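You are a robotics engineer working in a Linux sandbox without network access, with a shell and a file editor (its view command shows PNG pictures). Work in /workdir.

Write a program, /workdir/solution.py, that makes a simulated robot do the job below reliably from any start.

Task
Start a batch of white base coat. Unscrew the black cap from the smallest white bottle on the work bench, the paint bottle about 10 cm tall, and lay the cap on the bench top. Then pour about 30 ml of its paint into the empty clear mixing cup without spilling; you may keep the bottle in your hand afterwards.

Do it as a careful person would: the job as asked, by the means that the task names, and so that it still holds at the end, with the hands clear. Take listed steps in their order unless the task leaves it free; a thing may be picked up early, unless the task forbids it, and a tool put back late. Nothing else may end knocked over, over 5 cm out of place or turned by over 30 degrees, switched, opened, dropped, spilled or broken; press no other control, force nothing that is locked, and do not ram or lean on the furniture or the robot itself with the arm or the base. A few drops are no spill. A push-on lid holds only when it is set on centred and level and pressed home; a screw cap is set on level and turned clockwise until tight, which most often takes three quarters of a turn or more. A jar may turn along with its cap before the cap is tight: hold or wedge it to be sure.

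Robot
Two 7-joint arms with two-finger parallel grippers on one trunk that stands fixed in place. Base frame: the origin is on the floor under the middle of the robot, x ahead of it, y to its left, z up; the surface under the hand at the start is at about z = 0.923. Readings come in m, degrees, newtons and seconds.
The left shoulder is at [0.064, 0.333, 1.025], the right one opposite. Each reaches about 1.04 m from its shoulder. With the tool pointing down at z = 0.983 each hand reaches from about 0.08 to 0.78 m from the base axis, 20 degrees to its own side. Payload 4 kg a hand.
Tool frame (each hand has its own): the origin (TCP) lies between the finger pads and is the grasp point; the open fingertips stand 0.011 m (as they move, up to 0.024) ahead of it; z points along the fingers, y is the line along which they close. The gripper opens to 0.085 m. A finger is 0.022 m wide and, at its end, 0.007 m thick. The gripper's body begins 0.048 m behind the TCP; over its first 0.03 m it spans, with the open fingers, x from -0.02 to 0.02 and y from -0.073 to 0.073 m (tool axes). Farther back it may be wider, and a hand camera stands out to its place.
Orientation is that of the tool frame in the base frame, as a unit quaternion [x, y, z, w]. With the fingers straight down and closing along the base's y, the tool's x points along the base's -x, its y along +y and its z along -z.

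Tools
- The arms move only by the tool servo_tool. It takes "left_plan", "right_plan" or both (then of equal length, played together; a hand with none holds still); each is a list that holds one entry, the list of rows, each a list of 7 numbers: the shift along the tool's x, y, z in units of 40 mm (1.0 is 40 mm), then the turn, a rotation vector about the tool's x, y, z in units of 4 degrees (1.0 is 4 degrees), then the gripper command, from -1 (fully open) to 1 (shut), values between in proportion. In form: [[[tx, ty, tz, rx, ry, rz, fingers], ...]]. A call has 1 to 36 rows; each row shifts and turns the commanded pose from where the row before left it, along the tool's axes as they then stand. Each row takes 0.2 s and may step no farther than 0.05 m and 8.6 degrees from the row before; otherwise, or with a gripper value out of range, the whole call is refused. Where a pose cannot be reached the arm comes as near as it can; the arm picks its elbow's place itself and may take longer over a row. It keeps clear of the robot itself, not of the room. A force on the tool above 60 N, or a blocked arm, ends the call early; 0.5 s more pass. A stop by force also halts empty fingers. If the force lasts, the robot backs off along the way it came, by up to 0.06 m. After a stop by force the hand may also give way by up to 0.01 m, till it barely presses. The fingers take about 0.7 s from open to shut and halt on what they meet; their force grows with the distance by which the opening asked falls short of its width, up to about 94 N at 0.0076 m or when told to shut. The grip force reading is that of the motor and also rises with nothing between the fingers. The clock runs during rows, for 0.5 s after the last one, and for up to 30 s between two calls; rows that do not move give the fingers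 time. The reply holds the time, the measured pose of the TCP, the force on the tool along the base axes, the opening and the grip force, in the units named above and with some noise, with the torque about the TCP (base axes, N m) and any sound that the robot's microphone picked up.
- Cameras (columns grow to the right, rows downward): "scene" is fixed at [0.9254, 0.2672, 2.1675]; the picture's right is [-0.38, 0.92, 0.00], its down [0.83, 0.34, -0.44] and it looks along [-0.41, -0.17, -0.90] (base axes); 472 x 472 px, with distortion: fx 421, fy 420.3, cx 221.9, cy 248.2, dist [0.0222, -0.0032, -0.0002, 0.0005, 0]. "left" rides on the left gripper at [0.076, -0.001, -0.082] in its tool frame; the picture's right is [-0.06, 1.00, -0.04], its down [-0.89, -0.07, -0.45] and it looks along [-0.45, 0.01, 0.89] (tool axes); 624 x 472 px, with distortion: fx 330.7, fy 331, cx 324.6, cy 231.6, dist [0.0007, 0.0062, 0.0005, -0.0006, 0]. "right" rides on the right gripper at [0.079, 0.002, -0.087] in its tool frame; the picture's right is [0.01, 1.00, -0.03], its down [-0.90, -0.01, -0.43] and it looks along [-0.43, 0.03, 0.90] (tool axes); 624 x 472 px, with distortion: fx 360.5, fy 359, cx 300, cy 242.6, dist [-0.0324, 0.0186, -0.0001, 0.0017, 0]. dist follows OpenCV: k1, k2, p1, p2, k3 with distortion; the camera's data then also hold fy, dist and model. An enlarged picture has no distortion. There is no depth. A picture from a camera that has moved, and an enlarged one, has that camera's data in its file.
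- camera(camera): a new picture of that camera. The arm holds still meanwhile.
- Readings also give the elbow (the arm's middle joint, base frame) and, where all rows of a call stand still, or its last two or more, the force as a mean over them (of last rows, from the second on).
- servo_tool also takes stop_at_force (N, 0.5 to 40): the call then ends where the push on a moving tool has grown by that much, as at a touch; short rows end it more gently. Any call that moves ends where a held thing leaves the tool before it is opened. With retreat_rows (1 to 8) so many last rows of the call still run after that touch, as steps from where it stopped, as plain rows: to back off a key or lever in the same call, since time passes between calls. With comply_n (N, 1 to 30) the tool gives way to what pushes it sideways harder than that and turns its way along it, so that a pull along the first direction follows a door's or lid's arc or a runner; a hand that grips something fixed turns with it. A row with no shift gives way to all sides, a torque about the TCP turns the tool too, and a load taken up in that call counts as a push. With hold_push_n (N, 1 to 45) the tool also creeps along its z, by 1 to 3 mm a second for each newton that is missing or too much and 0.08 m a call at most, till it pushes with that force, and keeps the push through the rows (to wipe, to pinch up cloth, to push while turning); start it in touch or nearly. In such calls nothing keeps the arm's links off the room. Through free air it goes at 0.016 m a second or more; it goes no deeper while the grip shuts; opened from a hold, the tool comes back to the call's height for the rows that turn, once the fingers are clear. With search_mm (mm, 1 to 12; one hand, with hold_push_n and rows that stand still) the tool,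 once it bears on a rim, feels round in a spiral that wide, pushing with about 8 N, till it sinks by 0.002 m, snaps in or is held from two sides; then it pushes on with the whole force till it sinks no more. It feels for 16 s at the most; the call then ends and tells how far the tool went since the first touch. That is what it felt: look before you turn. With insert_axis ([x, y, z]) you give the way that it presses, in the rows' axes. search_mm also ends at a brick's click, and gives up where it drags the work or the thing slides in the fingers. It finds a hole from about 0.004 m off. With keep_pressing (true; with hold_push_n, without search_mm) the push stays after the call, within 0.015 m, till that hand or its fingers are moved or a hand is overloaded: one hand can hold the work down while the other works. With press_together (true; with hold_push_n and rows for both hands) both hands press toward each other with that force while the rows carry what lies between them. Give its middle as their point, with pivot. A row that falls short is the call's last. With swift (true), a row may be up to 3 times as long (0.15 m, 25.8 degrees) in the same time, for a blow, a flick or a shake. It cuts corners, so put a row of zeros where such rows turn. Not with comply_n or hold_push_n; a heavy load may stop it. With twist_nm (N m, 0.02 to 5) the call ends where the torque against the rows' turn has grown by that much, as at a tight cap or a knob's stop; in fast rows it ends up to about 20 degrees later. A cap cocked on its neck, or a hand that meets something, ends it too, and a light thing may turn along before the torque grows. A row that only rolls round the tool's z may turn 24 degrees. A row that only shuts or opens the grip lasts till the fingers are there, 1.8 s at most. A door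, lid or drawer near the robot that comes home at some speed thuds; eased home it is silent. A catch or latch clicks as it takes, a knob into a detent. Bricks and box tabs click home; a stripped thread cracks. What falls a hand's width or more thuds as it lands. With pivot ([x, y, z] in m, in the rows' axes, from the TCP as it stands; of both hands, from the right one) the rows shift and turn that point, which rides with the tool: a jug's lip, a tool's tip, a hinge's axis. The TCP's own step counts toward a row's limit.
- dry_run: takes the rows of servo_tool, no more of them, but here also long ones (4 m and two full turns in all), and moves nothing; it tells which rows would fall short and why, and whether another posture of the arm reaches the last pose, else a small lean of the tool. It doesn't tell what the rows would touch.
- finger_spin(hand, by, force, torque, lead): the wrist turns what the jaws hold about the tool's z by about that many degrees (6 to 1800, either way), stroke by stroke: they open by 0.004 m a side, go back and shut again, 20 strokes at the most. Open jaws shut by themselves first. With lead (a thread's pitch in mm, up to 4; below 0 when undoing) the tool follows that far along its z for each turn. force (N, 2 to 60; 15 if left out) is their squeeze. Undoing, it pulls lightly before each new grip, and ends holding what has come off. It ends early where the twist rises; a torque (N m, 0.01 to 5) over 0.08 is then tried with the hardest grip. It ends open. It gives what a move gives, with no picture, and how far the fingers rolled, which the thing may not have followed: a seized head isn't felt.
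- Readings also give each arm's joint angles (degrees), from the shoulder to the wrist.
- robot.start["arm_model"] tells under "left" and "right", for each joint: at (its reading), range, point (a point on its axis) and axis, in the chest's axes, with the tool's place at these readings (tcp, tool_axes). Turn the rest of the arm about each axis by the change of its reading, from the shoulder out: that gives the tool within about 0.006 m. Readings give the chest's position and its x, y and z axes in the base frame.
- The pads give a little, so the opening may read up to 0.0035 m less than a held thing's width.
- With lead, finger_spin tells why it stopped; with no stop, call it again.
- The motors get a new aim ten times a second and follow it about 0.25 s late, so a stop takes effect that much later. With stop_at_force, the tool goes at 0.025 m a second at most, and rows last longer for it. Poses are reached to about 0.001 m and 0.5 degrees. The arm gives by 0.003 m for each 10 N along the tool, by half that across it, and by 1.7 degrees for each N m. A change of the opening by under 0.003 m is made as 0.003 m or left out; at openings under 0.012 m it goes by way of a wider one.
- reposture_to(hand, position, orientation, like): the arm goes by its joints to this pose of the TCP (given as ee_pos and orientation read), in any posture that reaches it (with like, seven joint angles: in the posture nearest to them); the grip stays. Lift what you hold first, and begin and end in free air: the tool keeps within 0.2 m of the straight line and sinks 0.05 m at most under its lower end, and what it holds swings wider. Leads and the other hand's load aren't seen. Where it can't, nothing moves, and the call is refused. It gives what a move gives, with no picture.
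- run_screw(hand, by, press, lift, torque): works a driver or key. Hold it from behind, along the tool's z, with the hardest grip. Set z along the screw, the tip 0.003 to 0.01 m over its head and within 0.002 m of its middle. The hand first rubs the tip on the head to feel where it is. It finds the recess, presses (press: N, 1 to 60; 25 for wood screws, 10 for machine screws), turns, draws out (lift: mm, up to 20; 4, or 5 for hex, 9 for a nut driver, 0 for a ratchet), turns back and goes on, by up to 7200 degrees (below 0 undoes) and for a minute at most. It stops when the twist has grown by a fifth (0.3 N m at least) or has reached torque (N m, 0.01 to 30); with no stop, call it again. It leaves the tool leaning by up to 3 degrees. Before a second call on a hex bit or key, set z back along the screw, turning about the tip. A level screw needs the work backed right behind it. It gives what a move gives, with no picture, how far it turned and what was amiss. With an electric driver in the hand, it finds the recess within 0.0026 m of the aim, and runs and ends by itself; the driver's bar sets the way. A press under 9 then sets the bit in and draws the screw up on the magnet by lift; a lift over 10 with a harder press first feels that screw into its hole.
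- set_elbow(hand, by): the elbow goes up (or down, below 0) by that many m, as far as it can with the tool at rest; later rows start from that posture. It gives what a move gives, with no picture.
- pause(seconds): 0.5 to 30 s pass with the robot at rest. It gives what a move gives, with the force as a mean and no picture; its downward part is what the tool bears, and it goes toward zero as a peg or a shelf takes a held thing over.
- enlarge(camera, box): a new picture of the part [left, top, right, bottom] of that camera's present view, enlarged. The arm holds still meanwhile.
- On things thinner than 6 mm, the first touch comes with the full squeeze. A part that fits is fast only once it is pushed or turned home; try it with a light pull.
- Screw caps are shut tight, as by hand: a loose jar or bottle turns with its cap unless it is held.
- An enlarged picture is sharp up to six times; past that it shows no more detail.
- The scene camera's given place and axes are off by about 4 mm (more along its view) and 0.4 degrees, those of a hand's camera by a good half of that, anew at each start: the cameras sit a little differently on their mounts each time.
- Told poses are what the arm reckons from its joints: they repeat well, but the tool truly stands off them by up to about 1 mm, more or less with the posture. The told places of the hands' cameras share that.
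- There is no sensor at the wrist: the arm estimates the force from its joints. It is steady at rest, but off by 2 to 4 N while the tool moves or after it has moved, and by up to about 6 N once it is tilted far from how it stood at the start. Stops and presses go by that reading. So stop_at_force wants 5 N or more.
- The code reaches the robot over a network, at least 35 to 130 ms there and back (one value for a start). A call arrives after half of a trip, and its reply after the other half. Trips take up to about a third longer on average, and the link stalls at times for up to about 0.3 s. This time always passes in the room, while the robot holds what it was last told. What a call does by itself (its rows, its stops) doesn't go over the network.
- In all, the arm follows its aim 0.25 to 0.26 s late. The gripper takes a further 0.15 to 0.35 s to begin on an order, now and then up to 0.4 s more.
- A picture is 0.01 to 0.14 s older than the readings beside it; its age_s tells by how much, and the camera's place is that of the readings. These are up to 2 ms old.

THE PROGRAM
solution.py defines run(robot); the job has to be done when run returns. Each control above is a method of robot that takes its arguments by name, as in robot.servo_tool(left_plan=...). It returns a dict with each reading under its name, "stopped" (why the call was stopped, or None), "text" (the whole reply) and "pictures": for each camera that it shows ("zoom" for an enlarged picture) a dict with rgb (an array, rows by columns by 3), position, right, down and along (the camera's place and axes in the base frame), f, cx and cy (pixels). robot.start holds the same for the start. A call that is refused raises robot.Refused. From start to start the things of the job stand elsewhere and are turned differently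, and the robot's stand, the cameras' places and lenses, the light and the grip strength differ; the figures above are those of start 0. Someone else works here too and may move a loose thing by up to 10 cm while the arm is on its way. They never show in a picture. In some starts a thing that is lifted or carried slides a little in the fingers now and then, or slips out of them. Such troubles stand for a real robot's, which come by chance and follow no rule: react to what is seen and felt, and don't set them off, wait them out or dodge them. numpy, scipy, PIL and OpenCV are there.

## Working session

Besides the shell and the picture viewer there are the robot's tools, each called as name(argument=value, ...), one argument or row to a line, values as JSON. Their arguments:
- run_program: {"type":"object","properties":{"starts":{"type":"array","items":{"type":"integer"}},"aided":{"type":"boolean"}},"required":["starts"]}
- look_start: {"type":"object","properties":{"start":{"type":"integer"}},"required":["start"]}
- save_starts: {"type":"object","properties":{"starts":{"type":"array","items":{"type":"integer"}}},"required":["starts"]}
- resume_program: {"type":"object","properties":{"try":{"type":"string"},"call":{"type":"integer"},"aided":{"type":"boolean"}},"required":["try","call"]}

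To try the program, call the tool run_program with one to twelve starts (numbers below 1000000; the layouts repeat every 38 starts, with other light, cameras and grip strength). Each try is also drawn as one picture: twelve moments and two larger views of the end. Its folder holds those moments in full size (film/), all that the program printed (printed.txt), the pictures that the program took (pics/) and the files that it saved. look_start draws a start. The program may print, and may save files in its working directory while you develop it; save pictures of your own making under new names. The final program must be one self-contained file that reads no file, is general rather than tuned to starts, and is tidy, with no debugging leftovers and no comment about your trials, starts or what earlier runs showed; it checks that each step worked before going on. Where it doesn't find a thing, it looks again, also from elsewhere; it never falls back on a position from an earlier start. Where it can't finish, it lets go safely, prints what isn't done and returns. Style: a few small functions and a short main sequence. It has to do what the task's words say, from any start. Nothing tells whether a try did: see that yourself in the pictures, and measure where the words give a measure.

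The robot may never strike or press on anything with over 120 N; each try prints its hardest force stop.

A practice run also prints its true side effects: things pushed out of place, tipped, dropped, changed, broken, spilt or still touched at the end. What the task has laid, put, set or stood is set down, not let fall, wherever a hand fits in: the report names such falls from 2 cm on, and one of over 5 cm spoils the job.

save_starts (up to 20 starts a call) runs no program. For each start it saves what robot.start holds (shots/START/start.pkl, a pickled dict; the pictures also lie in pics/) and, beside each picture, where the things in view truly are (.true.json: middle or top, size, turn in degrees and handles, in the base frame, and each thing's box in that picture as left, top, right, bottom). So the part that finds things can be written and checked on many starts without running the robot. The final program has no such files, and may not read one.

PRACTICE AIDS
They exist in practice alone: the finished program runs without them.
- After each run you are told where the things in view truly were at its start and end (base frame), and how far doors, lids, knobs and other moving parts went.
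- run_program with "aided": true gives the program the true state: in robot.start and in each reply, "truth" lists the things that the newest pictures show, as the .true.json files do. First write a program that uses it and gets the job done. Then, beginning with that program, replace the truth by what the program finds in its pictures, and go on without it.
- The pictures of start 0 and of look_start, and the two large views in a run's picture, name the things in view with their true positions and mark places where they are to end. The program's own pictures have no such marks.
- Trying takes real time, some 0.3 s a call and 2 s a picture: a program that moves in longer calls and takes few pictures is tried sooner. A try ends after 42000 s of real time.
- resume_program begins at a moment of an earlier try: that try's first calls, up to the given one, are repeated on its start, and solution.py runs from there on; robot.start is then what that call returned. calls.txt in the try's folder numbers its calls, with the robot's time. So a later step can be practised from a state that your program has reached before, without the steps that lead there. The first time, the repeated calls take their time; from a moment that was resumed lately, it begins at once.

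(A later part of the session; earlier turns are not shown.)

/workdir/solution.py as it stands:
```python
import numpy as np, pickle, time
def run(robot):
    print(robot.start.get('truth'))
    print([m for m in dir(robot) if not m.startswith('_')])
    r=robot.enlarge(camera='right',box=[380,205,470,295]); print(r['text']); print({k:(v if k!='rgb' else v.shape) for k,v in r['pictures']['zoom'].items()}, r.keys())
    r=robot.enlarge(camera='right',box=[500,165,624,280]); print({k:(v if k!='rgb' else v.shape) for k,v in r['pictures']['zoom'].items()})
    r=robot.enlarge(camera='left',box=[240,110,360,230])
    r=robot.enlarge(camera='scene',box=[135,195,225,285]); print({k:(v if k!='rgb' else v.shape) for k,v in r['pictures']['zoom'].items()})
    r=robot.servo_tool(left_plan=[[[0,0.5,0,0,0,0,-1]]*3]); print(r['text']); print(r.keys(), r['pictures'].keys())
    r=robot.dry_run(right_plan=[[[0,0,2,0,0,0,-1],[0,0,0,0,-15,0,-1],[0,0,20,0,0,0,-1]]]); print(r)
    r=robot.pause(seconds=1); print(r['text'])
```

run_program(
  starts=[0],
  aided=true,
)

```text
start 0: the program ran to its end; ended at 3 s after 7 calls; force stops 0; side effects: none; picture: runs/002_start0/film.png
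truly, at the start (base frame, m): white paint bottle middle [0.422, -0.179, 0.971], turned -167.0 degrees; work bench top top [0.569, 0.144, 0.923], turned -90.0 degrees; mixing cup middle [0.388, -0.031, 0.964], turned -59.0 degrees; bottle cap middle [0.422, -0.179, 1.015], turned -167.0 degrees; bottle cap middle [0.544, 0.173, 1.082], turned -120.0 degrees; gloss clear bottle middle [0.544, 0.173, 1.006], turned -120.0 degrees; paper slip middle [0.525, -0.116, 0.926], its own corners [[0.497, -0.105, 0.925], [0.53, -0.145, 0.925], [0.552, -0.127, 0.925], [0.519, -0.087, 0.925]], 100% lying open; cup lid middle [0.525, -0.116, 0.926], turned -90.0 degrees; nitrile glove middle [0.557, -0.273, 0.933]; plastic bag middle [0.305, -0.621, 0.956]; tracing pad middle [0.531, -0.544, 0.961], turned -81.0 degrees; sketch pad middle [0.538, -0.556, 0.972], turned -83.0 degrees; wrapped panel pack middle [0.529, -0.544, 0.94], turned -84.0 degrees; bottle cap middle [0.537, 0.386, 1.119], turned -74.0 degrees
truly, at the end (base frame, m): white paint bottle middle [0.422, -0.179, 0.971], turned -167.0 degrees; work bench top top [0.569, 0.144, 0.923], turned -90.0 degrees; mixing cup middle [0.388, -0.031, 0.964], turned -59.0 degrees; bottle cap middle [0.544, 0.173, 1.082], turned -120.0 degrees; bottle cap middle [0.422, -0.179, 1.015], turned -167.0 degrees; gloss clear bottle middle [0.544, 0.173, 1.006], turned -120.0 degrees; paper slip middle [0.525, -0.116, 0.926], its own corners [[0.497, -0.105, 0.925], [0.53, -0.145, 0.925], [0.552, -0.127, 0.925], [0.519, -0.087, 0.925]], 100% lying open; cup lid middle [0.525, -0.116, 0.926], turned -90.0 degrees; bottle cap middle [0.537, 0.386, 1.119], turned -74.0 degrees; nitrile glove middle [0.557, -0.273, 0.933]; plastic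 bag middle [0.305, -0.621, 0.956]; tracing pad middle [0.531, -0.544, 0.961], turned -81.0 degrees; sketch pad middle [0.538, -0.556, 0.972], turned -83.0 degrees; reducer bottle middle [0.537, 0.386, 1.024], turned -74.0 degrees; wrapped panel pack middle [0.529, -0.544, 0.94], turned -84.0 degrees
ear bottle', 'centre': [0.544, 0.173, 1.006], 'size': [0.051, 0.051, 0.166], 'yaw': -120.0, 'tilt': 0, 'foot_top_z': [0.923, 1.089]}, {'name': 'paper slip', 'centre': [0.525, -0.116, 0.926], 'corners': [[0.552, -0.127, 0.925], [0.519, -0.087, 0.925], [0.497, -0.105, 0.925], [0.53, -0.145, 0.925]], 'top_z': 0.927, 'own_corners': [[0.497, -0.105, 0.925], [0.53, -0.145, 0.925], [0.552, -0.127, 0.925], [0.519, -0.087, 0.925]], 'lies_open': 1.0}, {'name': 'cup lid', 'centre': [0.525, -0.116, 0.926], 'size': [0.089, 0.089, 0.006], 'yaw': -90.0, 'tilt': 180, 'foot_top_z': [0.923, 0.929]}, {'name': 'bottle cap', 'centre': [0.537, 0.386, 1.119], 'size': [0.029, 0.029, 0.021], 'yaw': -74.0, 'tilt': 0, 'foot_top_z': [1.108, 1.129]}, {'name': 'nitrile glove', 'centre': [0.557, -0.273, 0.933], 'corners': [[0.609, -0.205, 0.927], [0.544, -0.179, 0.931], [0.512, -0.362, 0.926], [0.584, -0.352, 0.928]], 'top_z': 0.951}, {'name': 'plastic bag', 'centre': [0.305, -0.621, 0.956], 'corners': [[0.345, -0.697, 0.974], [0.327, -0.526, 0.961], [0.254, -0.544, 0.948], [0.247, -0.693, 0.927]], 'top_z': 1.012}, {'name': 'tracing pad', 'centre': [0.531, -0.544, 0.961], 'size': [0.237, 0.295, 0.006], 'yaw': -81.0, 'tilt': 0, 'foot_top_z': [0.958, 0.964]}, {'name': 'sketch pad', 'centre': [0.538, -0.556, 0.972], 'size': [0.203, 0.29, 0.016], 'yaw': -83.0, 'tilt': 0, 'foot_top_z': [0.964, 0.98]}, {'name': 'reducer bottle', 'centre': [0.537, 0.386, 1.024], 'size': [0.062, 0.062, 0.203], 'yaw': -74.0, 'tilt':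 0, 'foot_top_z': [0.923, 1.126]}, {'name': 'wrapped panel pack', 'centre': [0.529, -0.544, 0.94], 'size': [0.352, 0.337, 0.036], 'yaw': -84.0, 'tilt': 0, 'foot_top_z': [0.923, 0.958]}], 'pictures': {}}
time: 3.0
left_ee_pos: [0.3762, 0.0506, 1.215]
left_orientation: [0.0, 1.0, 0.0, 0.0]
left_wrist_force: [0.6, 0.4, -1.6]
left_mean force: [0.49, 0.43, -1.7]
left_ft_torque: [-0.18, -0.05, -0.06]
left_finger_gap: 0.0851
left_grip_force: 0.1
left_joint angles: [51.0, 16.9, 15.8, 55.5, -4.8, 108.2, 142.7]
left_elbow: [0.142, 0.2371, 1.4269]
right_ee_pos: [0.324, -0.3266, 1.2393]
right_orientation: [-0.001, 1.0, 0.0, 0.001]
right_wrist_force: [-0.3, 0.0, -0.2]
right_mean force: [-0.24, -0.04, -0.17]
right_ft_torque: [-0.03, -0.05, 0.03]
right_finger_gap: 0.0851
right_grip_force: 0.1
right_joint angles: [78.0, -14.0, 55.7, 76.4, 12.4, 111.0, 161.5]
right_elbow: [0.0479, -0.4261, 1.4341]
chest position: [0.0001, 0.0001, 1.0248]
chest axes: [[1.0, 0.0, 0.0], [0.0, 1.0, 0.0], [0.0, 0.0, 1.0]]
```

```bash
cd /workdir; ls -R runs/002_start0; cat runs/002_start0/calls.txt; cut -c1-700 runs/002_start0/printed.txt | head -90
```

```text
runs/002_start0:
calls.txt
film
film.png
pics
printed.txt
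solution.py

runs/002_start0/film:
00_0s.png
01_0s.png
02_0s.png
03_0s.png
04_0s.png
05_0s.png
06_3s.png
07_3s.png
08_3s.png
09_3s.png
10_3s.png
11_3s.png

runs/002_start0/pics:
000_left.json
000_left.png
000_right.json
000_right.png
000_scene.json
000_scene.png
001_zoom.json
001_zoom.png
002_zoom.json
002_zoom.png
003_zoom.json
003_zoom.png
004_zoom.json
004_zoom.png
1 0.1 s enlarge
2 0.1 s enlarge
3 0.2 s enlarge
4 0.2 s enlarge
5 1.4 s servo_tool
6 1.4 s dry_run
7 3.0 s pause
[{'name': 'white paint bottle', 'centre': [0.422, -0.179, 0.971], 'size': [0.036, 0.036, 0.097], 'yaw': -167.0, 'tilt': 0, 'foot_top_z': [0.923, 1.02]}, {'name': 'work bench top', 'top': [0.569, 0.144, 0.923], 'size': [1.0, 0.66], 'yaw': -90.0}, {'name': 'mixing cup', 'centre': [0.388, -0.031, 0.964], 'size': [0.08, 0.078, 0.082], 'yaw': -59.0, 'tilt': 0, 'foot_top_z': [0.923, 1.005]}, {'name': 'bottle cap', 'centre': [0.422, -0.179, 1.015], 'size': [0.025, 0.025, 0.017], 'yaw': -167.0, 'tilt': 0, 'foot_top_z': [1.006, 1.023]}, {'name': 'bottle cap', 'centre': [0.544, 0.173, 1.082], 'size': [0.029, 0.029, 0.021], 'yaw': -120.0, 'tilt': 0, 'foot_top_z': [1.071, 1.092]}, {'name': 'gloss clear 
['Refused', 'start']
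5.19 times; it has an f, cx and cy of its own
{'position': array([ 0.2443, -0.3237,  1.3255]), 'right': array([-0.0086,  0.9995,  0.0291]), 'down': array([ 0.9031, -0.0047,  0.4293]), 'along': array([ 0.4292,  0.03  , -0.9027]), 'f': 1870.3, 'cx': -338.6, 'cy': 196.8, 'age_s': 0.044, 'rgb': (471, 624, 3)} dict_keys(['stopped', 'text', '5.19 times; it has an f, cx and cy of its own', 'truth', 'pictures'])
{'position': array([ 0.2443, -0.3237,  1.3255]), 'right': array([-0.0087,  0.9995,  0.0291]), 'down': array([ 0.9031, -0.0046,  0.4292]), 'along': array([ 0.4292,  0.03  , -0.9027]), 'f': 1454.4, 'cx': -701.1, 'cy': 317.6, 'age_s': 0.027, 'rgb': (471, 624, 3)}
{'position': array([0.9254, 0.2672, 2.1675]), 'right': array([-0.3822,  0.9241,  0.    ]), 'down': array([ 0.8304,  0.3435, -0.4388]), 'along': array([-0.4054, -0.1677, -0.8986]), 'f': 2205.6, 'cx': 455.2, 'cy': 278.7, 'age_s': 0.087, 'rgb': (472, 472, 3)}
time: 1.4
left_ee_pos: [0.3763, 0.051, 1.215]
left_orientation: [0.0, 1.0, -0.001, 0.0]
left_wrist_force: [0.4, 0.6, -1.6]
left_ft_torque: [-0.2, -0.06, -0.02]
left_finger_gap: 0.0851
left_grip_force: 0.1
left_joint angles: [50.9, 16.8, 15.8, 55.6, -4.9, 108.0, 142.8]
left_elbow: [0.1422, 0.2381, 1.4271]
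right_ee_pos: [0.324, -0.3267, 1.2393]
right_orientation: [-0.001, 1.0, 0.0, 0.001]
right_wrist_force: [-0.4, 0.0, -0.2]
right_ft_torque: [-0.01, -0.06, 0.04]
right_finger_gap: 0.0851
right_grip_force: 0.0
right_joint angles: [78.0, -14.0, 55.7, 76.4, 12.4, 111.0, 161.5]
right_elbow: [0.0479, -0.4261, 1.4341]
left joints allow a turn about the tool's z of: [30.0, -340.0]
chest position: [0.0001, 0.0001, 1.0248]
chest axes: [[1.0, 0.0, 0.0], [0.0, 1.0, 0.0], [0.0, 0.0, 1.0]]
dict_keys(['stopped', 'text', 'time', 'left_ee_pos', 'left_orientation', 'left_wrist_force', 'left_ft_torque', 'left_finger_gap', 'left_grip_force', 'left_joint angles', 'left_elbow', 'right_ee_pos', 'right_orientation', 'right_wrist_force', 'right_ft_torque', 'right_finger_gap', 'right_grip_force', 'right_joint angles', 'right_elbow', "left joints allow a turn about the tool's z of", 'chest position', 'chest axes', 'truth', 'pictures']) dict_keys([])
{'stopped': None, 'text': 'every row is in reach', 'every row is in reach': '', 'truth': [{'name': 'white paint bottle', 'centre': [0.422, -0.179, 0.971], 'size': [0.036, 0.036, 0.097], 'yaw': -167.0, 'tilt': 0, 'foot_top_z': [0.923, 1.02]}, {'name': 'work bench top', 'top': [0.569, 0.144, 0.923], 'size': [1.0, 0.66], 'yaw': -90.0}, {'name': 'mixing cup', 'centre': [0.388, -0.031, 0.964], 'size': [0.08, 0.078, 0.082], 'yaw': -59.0, 'tilt': 0, 'foot_top_z': [0.923, 1.005]}, {'name': 'bottle cap', 'centre': [0.544, 0.173, 1.082], 'size': [0.029, 0.029, 0.021], 'yaw': -120.0, 'tilt': 0, 'foot_top_z': [1.071, 1.092]}, {'name': 'bottle cap', 'centre': [0.422, -0.179, 1.015], 'size': [0.025, 0.025
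time: 3.0
left_ee_pos: [0.3762, 0.0506, 1.215]
left_orientation: [0.0, 1.0, 0.0, 0.0]
left_wrist_force: [0.6, 0.4, -1.6]
left_mean force: [0.49, 0.43, -1.7]
left_ft_torque: [-0.18, -0.05, -0.06]
left_finger_gap: 0.0851
left_grip_force: 0.1
left_joint angles: [51.0, 16.9, 15.8, 55.5, -4.8, 108.2, 142.7]
left_elbow: [0.142, 0.2371, 1.4269]
right_ee_pos: [0.324, -0.3266, 1.2393]
right_orientation: [-0.001, 1.0, 0.0, 0.001]
right_wrist_force: [-0.3, 0.0, -0.2]
right_mean force: [-0.24, -0.04, -0.17]
right_ft_torque: [-0.03, -0.05, 0.03]
right_finger_gap: 0.0851
right_grip_force: 0.1
right_joint angles: [78.0, -14.0, 55.7, 76.4, 12.4, 111.0, 161.5]
right_elbow: [0.0479, -0.4261, 1.4341]
chest position: [0.0001, 0.0001, 1.0248]
chest axes: [[1.0, 0.0, 0.0], [0.0, 1.0, 0.0], [0.0, 0.0, 1.0]]
```

```bash
cd /workdir; cat > dev/mont.py <<'E'
import sys
from PIL import Image, ImageDraw
def mont(files,out,cols=3,scale=1.0):
    ims=[Image.open(f).convert('RGB') for f in files]
    w=int(max(i.width for i in ims)*scale); h=int(max(i.height for i in ims)*scale)
    rows=(len(ims)+cols-1)//cols
    W=Image.new('RGB',(w*min(cols,len(ims)),h*rows))
    for k,(i,f) in enumerate(zip(ims,files)):
        i=i.resize((int(i.width*scale),int(i.height*scale)),Image.LANCZOS)
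        ImageDraw.Draw(i).text((3,3),'/'.join(f.split('/')[-3:]).replace('pics/',''),fill=(255,0,0))
        W.paste(i,(w*(k%cols),h*(k//cols)))
    W.save(out)
if __name__=='__main__':
    mont(sys.argv[3:],'/workdir/dev/m.png',int(sys.argv[1]),float(sys.argv[2]))
E
python3 dev/mont.py 2 1 runs/002_start0/pics/00[1-4]_zoom.png
```

```text
(no output)
```

View /workdir/dev/m.png

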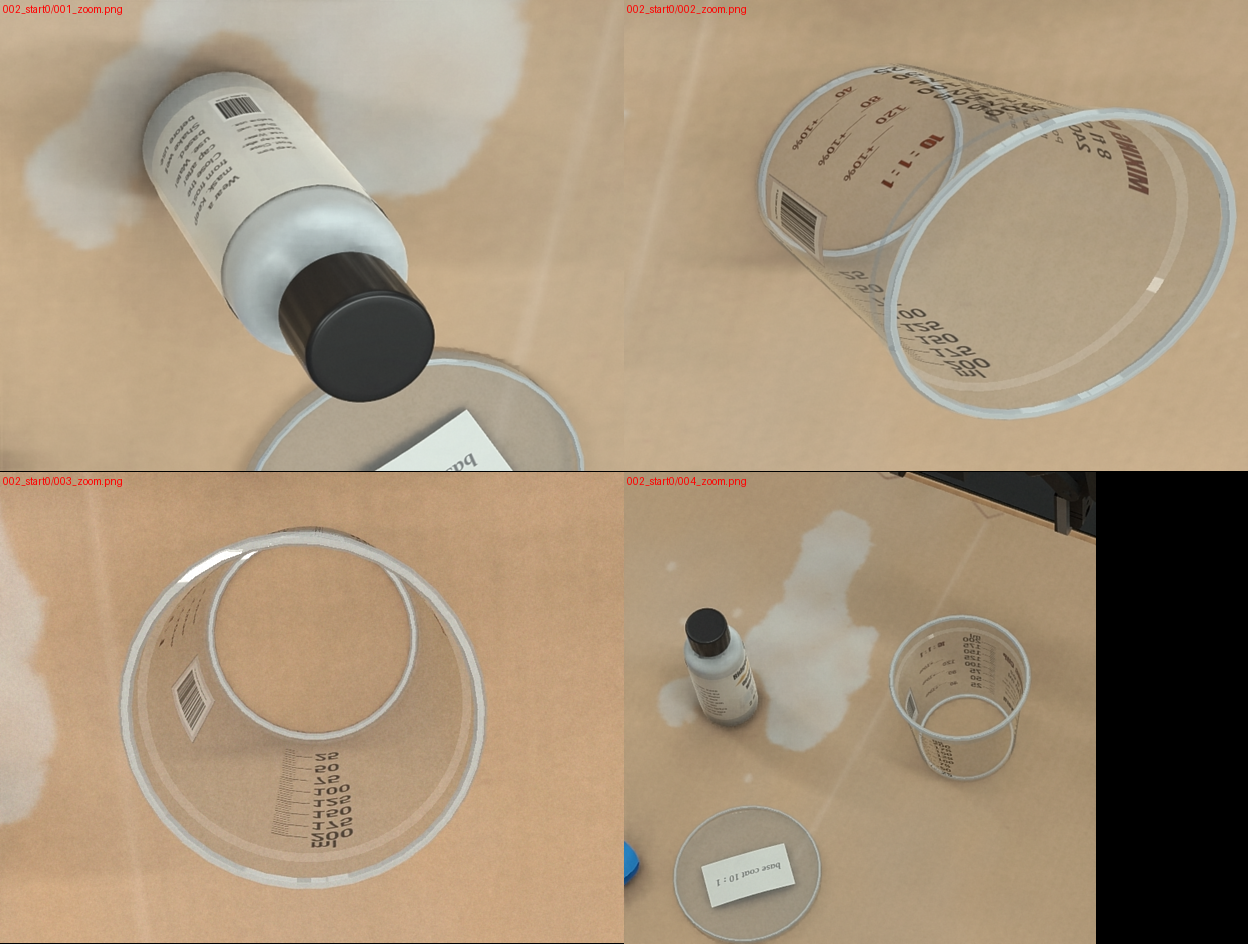

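```bash
cd /workdir/dev; cat > kin.py <<'E'
import numpy as np, pickle
from scipy.spatial.transform import Rotation as Rot
S=pickle.load(open('/workdir/shots/0/start.pkl','rb'))
CH=np.array(S['chest position'])
def fk(hand,q,full=False):
    m=S['arm_model'][hand]; T=np.eye(4); T[:3,3]=CH; P=[];A=[]
    for a,p,d in zip(np.array(m['axis']),np.array(m['point']),np.radians(np.array(q)-m['at'])):
        a=a/np.linalg.norm(a)
        P.append(T[:3,:3]@p+T[:3,3]); A.append(T[:3,:3]@a)
        E=np.eye(4); E[:3,:3]=Rot.from_rotvec(a*d).as_matrix(); E[:3,3]=p-E[:3,:3]@p; T=T@E
    M=np.eye(4); M[:3,:3]=np.array(m['tool_axes']).T; M[:3,3]=m['tcp']
    return (T@M,np.array(P),np.array(A)) if full else T@M
def ik(hand,G,q,it=200):
    q=np.array(q,float); rg=np.array(S['arm_model'][hand]['range'])
    for i in range(it):
        T,P,A=fk(hand,q,True)
        e=np.r_[G[:3,3]-T[:3,3],0.3*Rot.from_matrix(G[:3,:3]@T[:3,:3].T).as_rotvec()]
        if np.linalg.norm(e)<2e-4: break
        J=np.r_[np.cross(A,T[:3,3]-P).T,0.3*A.T]
        dq=J.T@np.linalg.solve(J@J.T+1e-4*np.eye(6),e); dq*=min(1,0.2/np.abs(dq).max())
        q=np.clip(q+np.degrees(dq),rg[:,0],rg[:,1])
    return q,np.linalg.norm(e),P[3]
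def frame(p,z,x):
    z=np.array(z,float);z/=np.linalg.norm(z);y=np.cross(z,x);y/=np.linalg.norm(y)
    T=np.eye(4);T[:3,:3]=np.c_[np.cross(y,z),y,z];T[:3,3]=p;return T
if __name__=='__main__':
    np.set_printoptions(precision=2,suppress=True,linewidth=150)
    rng=np.random.default_rng(0)
    for h in ('left','right'): print(h,fk(h,[0]*7,True)[1:],fk(h,[0]*7))
    for hand,s in (('left',1),('right',-1)):
      for az in (90,70,50):
        G=frame([0.38,0,1.10],[np.cos(np.radians(az)),-s*np.sin(np.radians(az)),0],[0,0,1])
        sol=[]
        for k in range(40):
            rg=np.array(S['arm_model'][hand]['range'])
            q,e,el=ik(hand,G,rng.uniform(rg[:,0],rg[:,1]))
            if e<1e-3: sol.append((-el[2],q,el))
        sol.sort(key=lambda t:t[0]); print(hand,az,len(sol))
        for t in sol[:4]: print('  ',t[1].round(),t[2])
E
python3 kin.py; python3 -c "
import pickle
for s in range(20):
    st=pickle.load(open(f'../shots/{s}/start.pkl','rb')); print(st['left_joint angles'],st['right_joint angles'],[round(p['f']) for p in st['pictures'].values()],[p['rgb'].shape[:2] for p in st['pictures'].values()][0])"
```

```text
left (array([[0.06, 0.33, 0.9 ],
       [0.06, 0.34, 1.02],
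       [0.06, 0.34, 1.24],
       [0.06, 0.34, 1.45],
       [0.06, 0.33, 1.65],
       [0.06, 0.33, 1.76],
       [0.06, 0.33, 1.93]]), array([[ 0.,  0., -1.],
       [-0.,  1.,  0.],
       [-0., -0.,  1.],
       [-0.,  1.,  0.],
       [-0., -0.,  1.],
       [ 0.,  1., -0.],
       [-0.,  0.,  1.]])) [[-1.    0.   -0.    0.06]
 [-0.   -1.    0.    0.33]
 [-0.    0.    1.    2.07]
 [ 0.    0.    0.    1.  ]]
right (array([[ 0.06, -0.33,  0.9 ],
       [ 0.06, -0.34,  1.02],
       [ 0.06, -0.34,  1.24],
       [ 0.06, -0.34,  1.45],
       [ 0.06, -0.33,  1.65],
       [ 0.06, -0.33,  1.76],
       [ 0.06, -0.33,  1.93]]), array([[ 0.,  0.,  1.],
       [-0.,  1.,  0.],
       [-0., -0., -1.],
       [-0.,  1.,  0.],
       [ 0., -0., -1.],
       [-0.,  1., -0.],
       [ 0., -0., -1.]])) [[-1.    0.   -0.    0.06]
 [-0.   -1.    0.   -0.33]
 [-0.    0.    1.    2.07]
 [ 0.    0.    0.    1.  ]]
left 90 23
   [166. -30. 163. 130.  92. -81. -21.] [0.27 0.36 1.39]
   [-154.  -33. -145.  129.  -93.  109.  157.] [0.26 0.21 1.38]
   [-21.  34. -34. 128. -90.  70. 159.] [0.28 0.42 1.37]
   [ 33.  34.  40. 130. -96. 110. 157.] [0.26 0.21 1.37]
left 70 0
left 50 0
right 90 26
   [175. -29. 174. 130.  91. -87. -21.] [ 0.27 -0.33  1.39]
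   [  2.  29.  -2. 129.  87. -88. -22.] [ 0.27 -0.33  1.39]
   [  31.   33.   37.  130.   84. -108.  -23.] [ 0.26 -0.22  1.38]
   [-24.  36. -38. 128. -90.  68. 159.] [ 0.28 -0.44  1.37]
right 70 0
right 50 0
[54.5, 24.1, 16.0, 44.7, -7.0, 111.9, 137.6] [78.0, -14.0, 55.7, 76.4, 12.4, 111.0, 161.6] [421, 360, 331] (472, 472)
[31.5, 1.3, 2.2, 73.9, -0.1, 104.7, 150.7] [33.9, 6.4, 0.5, 68.3, -0.1, 105.2, 146.4] [422, 362, 296] (472, 472)
[28.5, 5.6, -5.1, 69.9, 0.5, 104.5, 146.6] [35.1, 9.5, -1.5, 65.2, 0.3, 105.3, 143.5] [484, 322, 328] (472, 472)
[29.2, -0.2, 2.2, 70.2, 0.0, 110.0, 153.0] [33.0, 10.9, -4.8, 60.0, 0.9, 109.1, 142.6] [361, 371, 317] (472, 472)
[34.1, 12.6, -6.0, 60.3, 1.4, 107.1, 140.5] [29.6, 2.3, -0.5, 72.4, 0.0, 105.3, 149.9] [465, 345, 390] (472, 472)
[39.6, 15.6, -1.0, 53.7, 0.3, 110.6, 139.6] [30.6, 2.7, 0.5, 70.1, -0.1, 107.1, 149.9] [414, 393, 390] (472, 472)
[33.3, 8.6, -2.8, 66.5, 0.4, 104.8, 144.1] [30.6, -0.2, 3.6, 69.5, 0.0, 110.6, 153.0] [418, 336, 355] (472, 472)
[33.8, 13.5, -8.0, 61.8, 1.9, 104.8, 138.9] [46.3, -1.7, 18.3, 79.0, 0.5, 102.8, 152.2] [478, 320, 357] (472, 472)
[23.8, 20.6, -33.4, 51.6, 11.8, 110.6, 128.8] [99.3, -21.3, 61.4, 78.7, 20.0, 110.6, 147.7] [433, 382, 316] (472, 472)
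[33.7, 9.9, -3.5, 63.9, 0.6, 106.3, 143.2] [29.0, 1.2, 0.0, 73.7, 0.0, 105.1, 151.0] [432, 310, 365] (472, 472)
[35.8, 29.4, -1.4, 37.7, 0.8, 113.0, 143.3] [117.0, -26.8, 66.6, 79.1, 26.1, 110.2, 136.7] [407, 331, 374] (472, 472)
[31.7, 7.3, -3.2, 68.1, 0.4, 104.5, 145.2] [32.0, 0.2, 3.4, 75.9, 0.0, 103.9, 151.4] [497, 400, 316] (472, 472)
[31.0, 1.8, 1.1, 74.5, 0.0, 103.7, 150.1] [30.4, 3.0, -0.6, 73.1, 0.0, 103.9, 149.0] [420, 311, 364] (472, 472)
[37.1, 13.7, -1.9, 55.8, 0.5, 110.7, 141.1] [58.2, -2.6, 29.2, 79.8, 1.3, 102.5, 151.3] [460, 330, 298] (472, 472)
[28.9, 0.1, 1.4, 71.2, 0.0, 108.8, 152.5] [39.4, 14.6, -1.5, 60.2, 0.3, 105.1, 139.3] [449, 404, 377] (472, 472)
[57.4, -3.3, 47.6, 75.7, 2.6, 106.5, 170.8] [37.2, 12.7, -2.4, 62.8, 0.5, 104.5, 140.6] [492, 318, 394] (472, 472)
[28.5, 0.5, 1.4, 67.9, 0.0, 111.6, 152.8] [36.6, 12.1, -2.3, 62.0, 0.5, 105.9, 141.4] [482, 347, 298] (472, 472)
[42.1, 19.9, -2.7, 49.3, 1.0, 110.8, 135.5] [109.7, -10.4, 67.5, 72.7, 10.2, 111.0, 141.1] [481, 402, 386] (472, 472)
[41.8, 19.8, -2.2, 46.8, 0.8, 113.4, 136.4] [77.2, -9.9, 42.3, 76.2, 7.1, 111.0, 147.2] [520, 348, 354] (472, 472)
[25.3, 9.8, -14.0, 65.2, 2.4, 105.2, 141.6] [41.9, -1.7, 14.1, 77.7, 0.4, 104.1, 152.4] [506, 342, 330] (472, 472)
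```

```bash
cd /workdir; cat > dev/lib0.py <<'E'
import numpy as np, pickle, cv2
from scipy.spatial.transform import Rotation as Rot
np.set_printoptions(precision=4,suppress=True,linewidth=160)
UP=np.array([0,0,1.]); SIDE={'left':1,'right':-1}
def unit(v): v=np.array(v,float); return v/np.linalg.norm(v)
def frame(p,z,x):
    z=unit(z);y=unit(np.cross(z,x))
    T=np.eye(4);T[:3,:3]=np.c_[np.cross(y,z),y,z];T[:3,3]=p;return T
def heading(az,el=0):
    a,e=np.radians([az,el]); return np.array([np.cos(a)*np.cos(e),np.sin(a)*np.cos(e),np.sin(e)])
def shifted(T,d): T=T.copy(); T[:3,3]+=d; return T
def turned(T,axis,deg,about):
    E=np.eye(4); E[:3,:3]=Rot.from_rotvec(unit(axis)*deg,degrees=True).as_matrix(); E[:3,3]=about-E[:3,:3]@about; return E@T
def rows(poses,grip,step=0.035,turn=6):
    out=[]
    for A,B in zip(poses,poses[1:]):
        r=Rot.from_matrix(A[:3,:3].T@B[:3,:3]).as_rotvec(degrees=True); d=B[:3,3]-A[:3,3]
        n=max(1,int(np.ceil(max(np.linalg.norm(d)/step,np.linalg.norm(r)/turn))))
        for k in range(n):
            R=A[:3,:3]@Rot.from_rotvec(r*k/n,degrees=True).as_matrix()
            out.append([*map(float,R.T@d/n/0.04),*map(float,r/n/4),float(grip)])
    return out
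class Rig:
    def __init__(s,robot): s.r=robot; s.now=dict(robot.start); s.grip={h:(-1 if robot.start.get(h+'_finger_gap',1)>0.08 else 1) for h in SIDE}; s.pics=[]
    def call(s,name,**k):
        r=getattr(s.r,name)(**k); s.now.update(r)
        if r['stopped']: print('STOPPED',name,r['stopped'])
        return r
    def pose(s,h):
        T=np.eye(4);T[:3,:3]=Rot.from_quat(s.now[h+'_orientation']).as_matrix();T[:3,3]=s.now[h+'_ee_pos'];return T
    def move(s,h,*poses,step=0.035,turn=6,**k):
        rw=rows([s.pose(h),*poses],s.grip[h],step,turn)
        for i in range(0,len(rw),36):
            r=s.call('servo_tool',**{h+'_plan':[rw[i:i+36]]},**k)
            if r['stopped']: break
        T=s.pose(h); e=np.linalg.norm(T[:3,3]-poses[-1][:3,3])
        if e>0.003: print('MISS',h,e,r['text'])
        return r
    def fingers(s,h,gap):
        s.grip[h]=float(np.clip(1-2*gap/0.085,-1,1))
        return s.call('servo_tool',**{h+'_plan':[[[0]*6+[s.grip[h]]]*2]})
    def repose(s,h,T,like):
        return s.call('reposture_to',hand=h,position=T[:3,3].tolist(),orientation=Rot.from_matrix(T[:3,:3]).as_quat().tolist(),like=like)
    def show(s,tag,*hs):
        print(tag,'t',s.now['time'])
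        for h in hs: print('   ',h,s.now[h+'_ee_pos'],s.now[h+'_joint angles'],'F',s.now[h+'_wrist_force'],'gap',s.now[h+'_finger_gap'],s.now[h+'_grip_force'],'el',s.now[h+'_elbow'])
    def cam(s,c):
        return s.call('camera',camera=c)['pictures'][c]
    def zoom(s,c,pic,p,size):
        (u,v),=project(pic,[p]); h=pic['f']*size/2/((np.array(p)-pic['position'])@pic['along']); H,W=pic['rgb'].shape[:2]
        return s.call('enlarge',camera=c,box=[int(max(0,u-h)),int(max(0,v-h)),int(min(W,u+h)),int(min(H,v+h))])['pictures']['zoom']
    def thing(s,name,near=None):
        l=[t for t in s.now['truth'] if t['name']==name]
        if near is not None: l.sort(key=lambda t:np.linalg.norm(np.array(t['centre'])-near))
        return l[0] if l else None
def project(pic,P):
    d=np.asarray(P,float)-pic['position']; z=d@pic['along']; x=d@pic['right']/z; y=d@pic['down']/z
    k1,k2,p1,p2,k3=pic.get('dist',[0]*5); r=x*x+y*y; g=1+r*(k1+r*(k2+r*k3))
    return np.stack([pic['f']*(x*g+2*p1*x*y+p2*(r+2*x*x))+pic['cx'],pic.get('fy',pic['f'])*(y*g+p1*(r+2*y*y)+2*p2*x*y)+pic['cy']],-1)
E
cat > dev/e1.py <<'E'
def run(robot):
    g=Rig(robot); scene=robot.start['pictures']['scene']
    b=g.thing('white paint bottle'); z0=b['foot_top_z'][0]; B=np.array([*b['centre'][:2],z0])
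    C,H='right','left'; s=SIDE[H]
    for h in SIDE:
        r=g.repose(h,frame([0.36,0.25*SIDE[h],1.22],-UP,-heading(-35*SIDE[h])),[15,0,0,72,0,107,135]); g.show('survey',h)
    for c in ('left','right','scene'): g.cam(c)
    print(r['text'])
    r=g.repose(H,frame([0.38,0.16*s,z0+0.30],heading(-100*s),UP),[0,29,0,129,87,-88,-22]); g.show('side',H)
    T=frame(B+UP*0.110,-UP,-heading(20))
    g.move(C,shifted(T,UP*0.06)); g.cam(C)
    g.fingers(C,0.05); g.cam(C)
    g.move(C,T); g.cam(C); g.fingers(C,0.02); g.show('gripped',C); g.cam(C)
    W=np.array([0.38,0,z0+0.13])
    T2=frame(W+UP*0.110,-UP,-heading(-60*-s))
    g.move(C,shifted(T,UP*0.13),T2); g.show('carried',C)
    G=frame(W+UP*0.04,heading(-90*s),UP)
    g.move(H,shifted(G,[0,0.1*s,0])); p=g.cam(H); g.zoom(H,p,W+UP*0.06,0.14); print(g.thing('white paint bottle'))
    g.move(H,G); g.cam(H); g.show('at',H); g.fingers(H,0.028); g.show('held',H,C); g.cam(H); g.zoom('scene',scene,W+UP*0.1,0.4)
    print(g.thing('white paint bottle'))
    r=g.call('finger_spin',hand=C,by=-1080,force=40,lead=-3,torque=2); print(r['text']); g.cam(H)
    print(g.thing('white paint bottle'),g.thing('bottle cap',W))
E
cat dev/lib0.py dev/e1.py > solution.py
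```

```text
(no output)
```

run_program(
  starts=[0],
  aided=true,
)

```text
start 0: the program ran to its end; ended at 93 s after 25 calls; force stops 0; side effects: none; picture: runs/003_start0/film.png
truly, at the start (base frame, m): white paint bottle middle [0.422, -0.179, 0.971], turned -167.0 degrees; work bench top top [0.569, 0.144, 0.923], turned -90.0 degrees; mixing cup middle [0.388, -0.031, 0.964], turned -59.0 degrees; bottle cap middle [0.422, -0.179, 1.015], turned -167.0 degrees; bottle cap middle [0.544, 0.173, 1.082], turned -120.0 degrees; gloss clear bottle middle [0.544, 0.173, 1.006], turned -120.0 degrees; paper slip middle [0.525, -0.116, 0.926], its own corners [[0.497, -0.105, 0.925], [0.53, -0.145, 0.925], [0.552, -0.127, 0.925], [0.519, -0.087, 0.925]], 100% lying open; cup lid middle [0.525, -0.116, 0.926], turned -90.0 degrees; nitrile glove middle [0.557, -0.273, 0.933]; plastic bag middle [0.305, -0.621, 0.956]; tracing pad middle [0.531, -0.544, 0.961], turned -81.0 degrees; sketch pad middle [0.538, -0.556, 0.972], turned -83.0 degrees; wrapped panel pack middle [0.529, -0.544, 0.94], turned -84.0 degrees; bottle cap middle [0.537, 0.386, 1.119], turned -74.0 degrees
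truly, at the end (base frame, m): white paint bottle middle [0.38, 0.0, 1.103], turned -127.0 degrees; work bench top top [0.569, 0.144, 0.923], turned -90.0 degrees; mixing cup middle [0.388, -0.031, 0.964], turned -59.0 degrees; bottle cap middle [0.38, 0.0, 1.156], turned 44.0 degrees; bottle cap middle [0.544, 0.173, 1.082], turned -120.0 degrees; paper slip middle [0.525, -0.116, 0.926], its own corners [[0.497, -0.105, 0.925], [0.53, -0.145, 0.925], [0.552, -0.127, 0.925], [0.519, -0.087, 0.925]], 100% lying open; cup lid middle [0.525, -0.116, 0.926], turned -90.0 degrees; gloss clear bottle middle [0.544, 0.173, 1.006], turned -120.0 degrees; nitrile glove middle [0.557, -0.273, 0.933]; bottle cap middle [0.537, 0.386, 1.119], turned -74.0 degrees; reducer bottle middle [0.537, 0.386, 1.024], turned -74.0 degrees
239]
chest position: [0.0001, 0.0001, 1.0248]
chest axes: [[1.0, 0.0, 0.0], [0.0, 1.0, 0.0], [0.0, 0.0, 1.0]]
side t 25.8
    left [0.3805, 0.1601, 1.2231] [-26.5, 21.4, -8.6, 107.2, 110.5, -110.1, -48.7] F [2.4, 0.9, -0.6] gap 0.0851 0.0 el [0.1941, 0.403, 1.4171]
gripped t 32.0
    right [0.4212, -0.1794, 1.0333] [-26.3, 30.6, -76.7, 92.9, 30.2, 81.1, 146.2] F [1.2, 0.1, -0.9] gap 0.0244 36.2 el [0.243, -0.432, 1.3899]
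carried t 34.8
    right [0.3799, -0.0002, 1.164] [12.8, 35.9, -76.9, 57.7, 37.3, 108.5, 166.9] F [1.3, -0.8, -2.1] gap 0.0244 35.8 el [0.2982, -0.2859, 1.3691]
{'name': 'white paint bottle', 'centre': [0.38, 0.0, 1.102], 'size': [0.036, 0.036, 0.097], 'yaw': -127.0, 'tilt': 1, 'foot_top_z': [1.053, 1.151]}
at t 37.8
    left [0.3796, 0.0005, 1.0936] [-7.6, 31.2, -14.7, 129.0, 88.1, -81.1, -19.9] F [0.8, 3.3, 0.1] gap 0.0851 0.0 el [0.2741, 0.3639, 1.3849]
held t 39.6
    left [0.3805, 0.0006, 1.0934] [-7.7, 31.2, -14.7, 129.0, 88.0, -81.0, -20.2] F [2.0, 2.5, 0.0] gap 0.032 42.3 el [0.2741, 0.3639, 1.3849]
    right [0.3799, -0.0006, 1.1641] [12.6, 35.9, -77.0, 57.8, 37.2, 108.4, 166.9] F [-0.6, -0.2, -1.1] gap 0.0244 35.8 el [0.2981, -0.287, 1.369]
{'name': 'white paint bottle', 'centre': [0.38, 0.0, 1.102], 'size': [0.036, 0.036, 0.097], 'yaw': -127.0, 'tilt': 1, 'foot_top_z': [1.053, 1.151]}
STOPPED finger_spin it has come off its thread and is still held
time: 93.2
left_ee_pos: [0.3803, 0.0004, 1.0945]
left_orientation: [0.5, -0.5, 0.5, 0.5]
left_wrist_force: [1.9, 1.0, 1.2]
left_ft_torque: [-0.09, -0.09, -0.77]
left_finger_gap: 0.032
left_grip_force: 42.2
left_joint angles: [-7.7, 31.3, -14.8, 129.0, 87.9, -81.2, -20.0]
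left_elbow: [0.2751, 0.3651, 1.385]
right_ee_pos: [0.3805, 0.001, 1.1744]
right_orientation: [-0.423, 0.906, 0.004, 0.003]
right_wrist_force: [0.2, -0.8, -1.6]
right_ft_torque: [-0.22, 0.18, -0.16]
right_finger_gap: 0.0244
right_grip_force: 93.8
right_joint angles: [16.9, 30.3, -60.9, 55.4, 27.2, 106.2, 164.5]
right_elbow: [0.261, -0.2781, 1.3911]
chest position: [0.0001, 0.0001, 1.0248]
chest axes: [[1.0, 0.0, 0.0], [0.0, 1.0, 0.0], [0.0, 0.0, 1.0]]
fingers rolled: -530.0
strokes: 4
stopped: it has come off its thread and is still held
{'name': 'white paint bottle', 'centre': [0.38, 0.0, 1.103], 'size': [0.036, 0.036, 0.097], 'yaw': -127.0, 'tilt': 0, 'foot_top_z': [1.054, 1.152]} {'name': 'bottle cap', 'centre': [0.38, 0.0, 1.156], 'size': [0.025, 0.025, 0.017], 'yaw': 44.0, 'tilt': 0, 'foot_top_z': [1.148, 1.165]}
```

```bash
cd /workdir; head -6 runs/003_start0/printed.txt; cat runs/003_start0/calls.txt | tr '\n' ';'; ls runs/003_start0/pics/*.png | tail -n +4 | tr '\n' ' '; python3 dev/mont.py 4 0.75 $(ls runs/003_start0/pics/*.png | tail -n +4 | grep -v 003_scene)
```

```text
survey t 5.7
    left [0.3607, 0.25, 1.22] [-50.8, 19.8, -97.1, 71.9, 20.7, 109.3, 175.4] F [0.9, -0.2, 0.4] gap 0.0851 0.1 el [0.1372, 0.4438, 1.423]
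survey t 13.2
    right [0.3598, -0.2499, 1.2201] [-51.2, 19.3, -97.1, 72.1, 20.6, 109.1, 175.6] F [1.4, -0.5, -1.3] gap 0.0851 0.0 el [0.133, -0.441, 1.4239]
time: 13.2
left_ee_pos: [0.3605, 0.25, 1.22]
1 5.7 s reposture_to;2 13.2 s reposture_to;3 13.3 s camera;4 13.4 s camera;5 13.4 s camera;6 25.8 s reposture_to;7 27.5 s servo_tool;8 27.5 s camera;9 29.1 s servo_tool;10 29.1 s camera;11 30.1 s servo_tool;12 30.1 s camera;13 32.0 s servo_tool;14 32.1 s camera;15 34.8 s servo_tool;16 36.5 s servo_tool;17 36.6 s camera;18 36.6 s enlarge;19 37.8 s servo_tool;20 37.8 s camera;21 39.6 s servo_tool;22 39.6 s camera;23 39.7 s enlarge;24 93.2 s finger_spin;25 93.2 s camera;runs/003_start0/pics/005_left.png runs/003_start0/pics/006_right.png runs/003_start0/pics/007_scene.png runs/003_start0/pics/011_right.png runs/003_start0/pics/013_right.png runs/003_start0/pics/015_right.png runs/003_start0/pics/018_right.png runs/003_start0/pics/021_left.png runs/003_start0/pics/022_zoom.png runs/003_start0/pics/025_left.png runs/003_start0/pics/027_left.png runs/003_start0/pics/028_zoom.png runs/003_start0/pics/031_left.png 
```

View /workdir/dev/m.png

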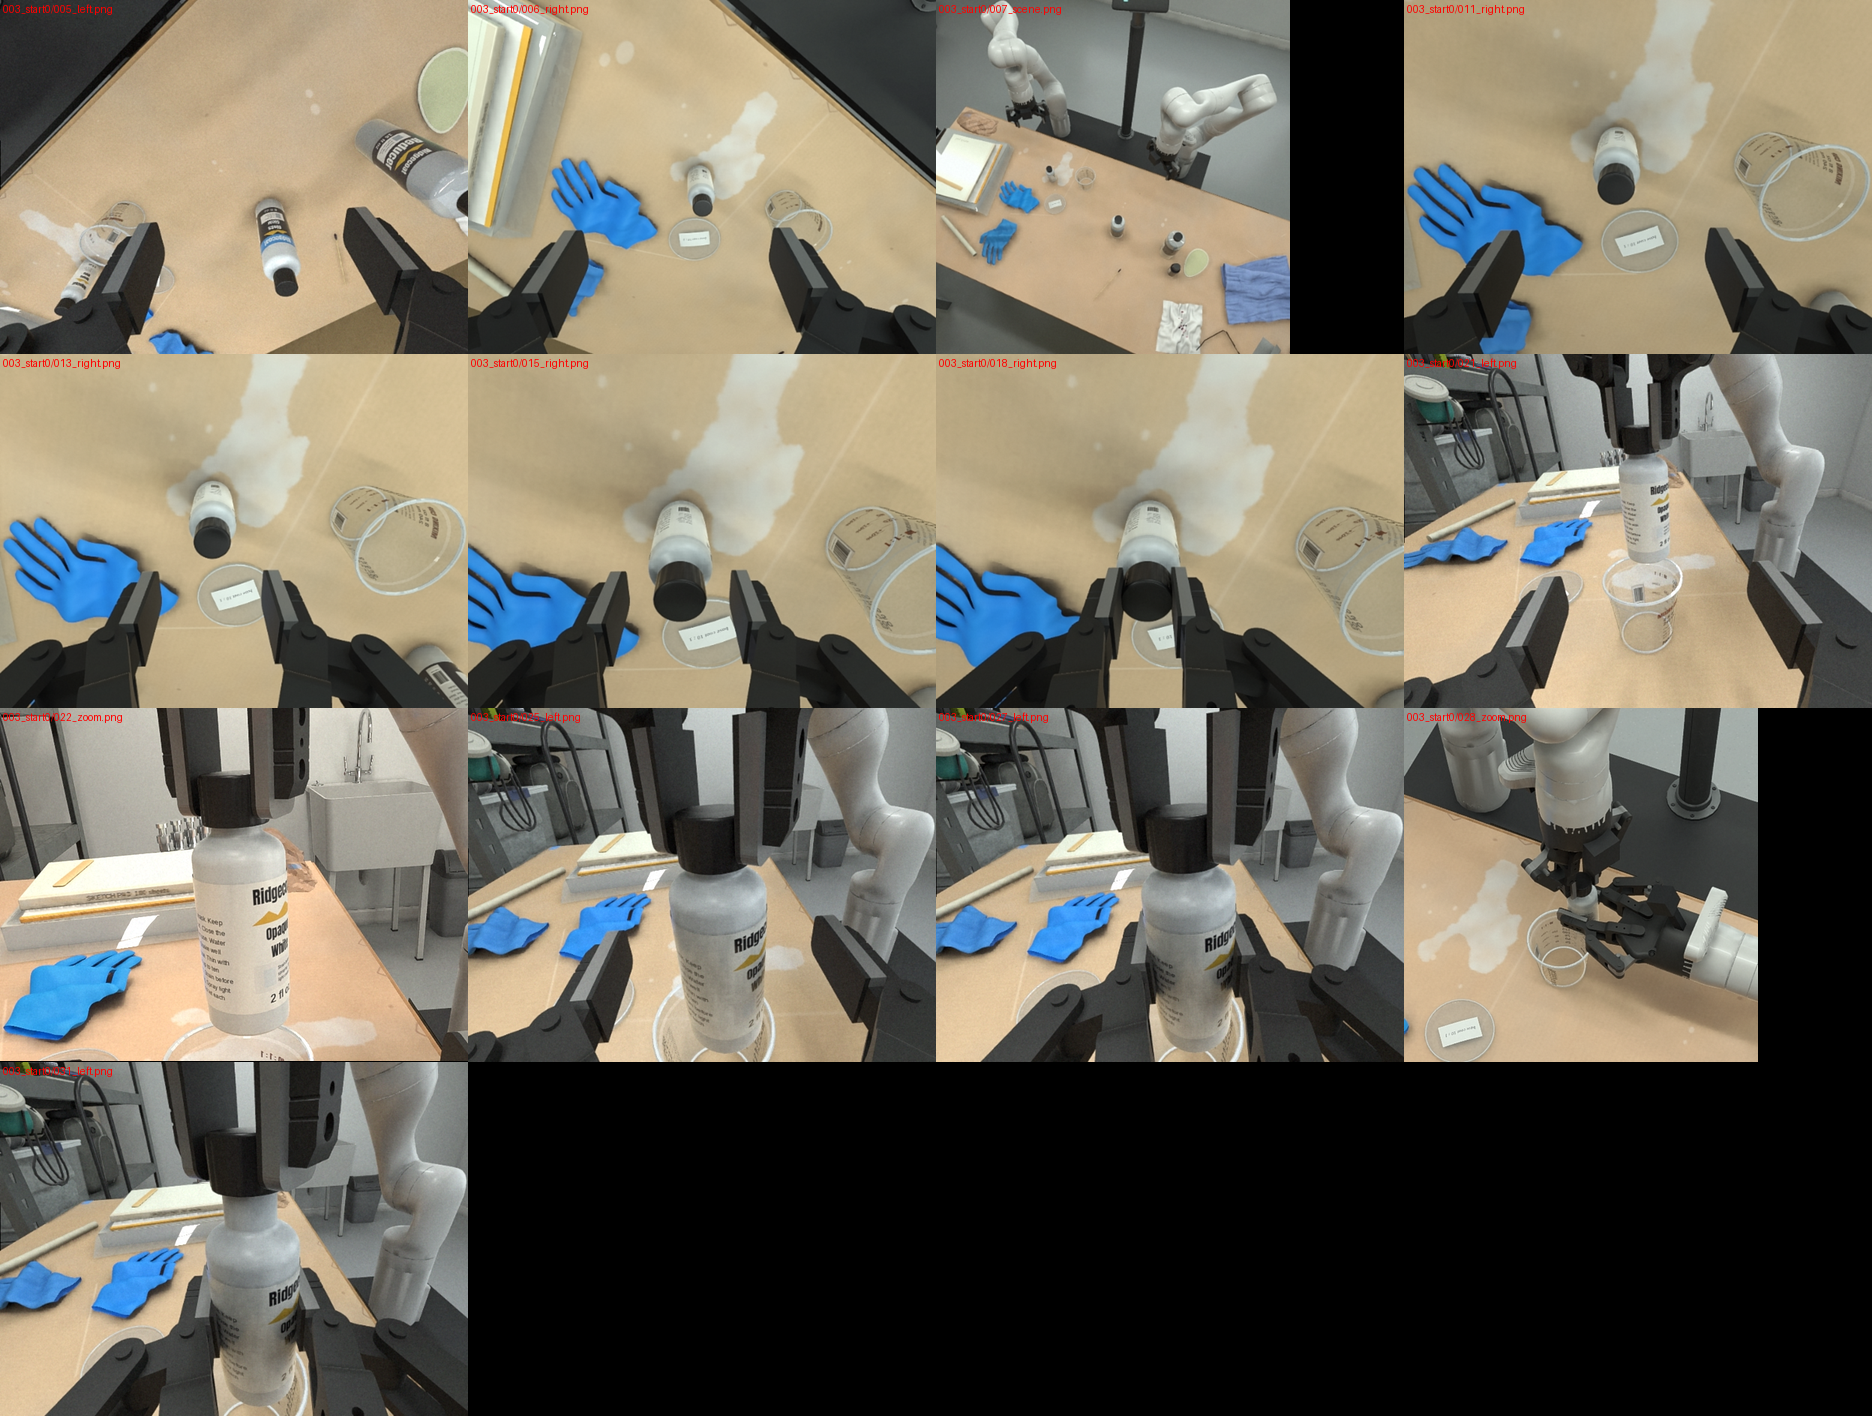

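```bash
cd /workdir; cat > dev/e2.py <<'E'
def run(robot):
    g=Rig(robot); C,H='right','left'; z0=0.923
    g.call('pause',seconds=0.5)
    g.grip={C:1,H:1-2*0.028/0.085}
    scene=g.cam('scene')
    T=g.pose(C); g.move(C,shifted(T,UP*0.03)); p=g.cam(H); g.zoom(H,p,[0.38,0,1.145],0.04)
    L=frame([0.36,-0.30,z0+0.05],-UP,T[:3,0])
    g.move(C,shifted(L,UP*0.2),L); g.show('over',C)
    r=g.move(C,shifted(L,-UP*0.03),step=0.002,stop_at_force=6); g.show('down',C); print(g.thing('bottle cap',L[:3,3]))
    g.fingers(C,0.05); g.move(C,shifted(L,UP*0.15)); 
    cup=np.array([0.388,-0.031,z0])
    V=frame(cup+[0,-0.16,0.13],heading(90,-10),UP)
    g.move(C,shifted(L,UP*0.25))
    g.repose(C,shifted(V,[0,0,0.15]),[0,29,0,129,87,-88,-22]); g.fingers(C,0.085); g.move(C,V); g.show('view',C)
    p=g.cam(C); g.zoom(C,p,cup+UP*0.04,0.14)
    G=g.pose(H); mouth=G[:3,3]+UP*0.057; d=heading(0); ax=np.cross(UP,d); lip=mouth+d*0.010
    def at(t,h=0.025): return shifted(turned(G,ax,t,lip),cup+UP*(0.082+h)-d*0.01-lip)
    g.move(H,at(0,0.13),at(30,0.11),at(45,0.09))
    for t in (50,55,60,64,68,72,75,78,81,84):
        g.move(H,at(t,0.02+0.1*np.cos(np.radians(t))),turn=2); g.show(t,H)
        g.call('pause',seconds=2); g.zoom(C,p,cup+UP*0.07,0.2)
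        print(g.thing('white paint bottle'),g.thing('mixing cup'))
    g.move(H,at(45,0.09),at(0,0.13))
    g.zoom(C,p,cup+UP*0.04,0.14); g.zoom('scene',scene,cup+UP*0.04,0.25)
E
cat dev/lib0.py dev/e2.py > solution.py
```

```text
(no output)
```

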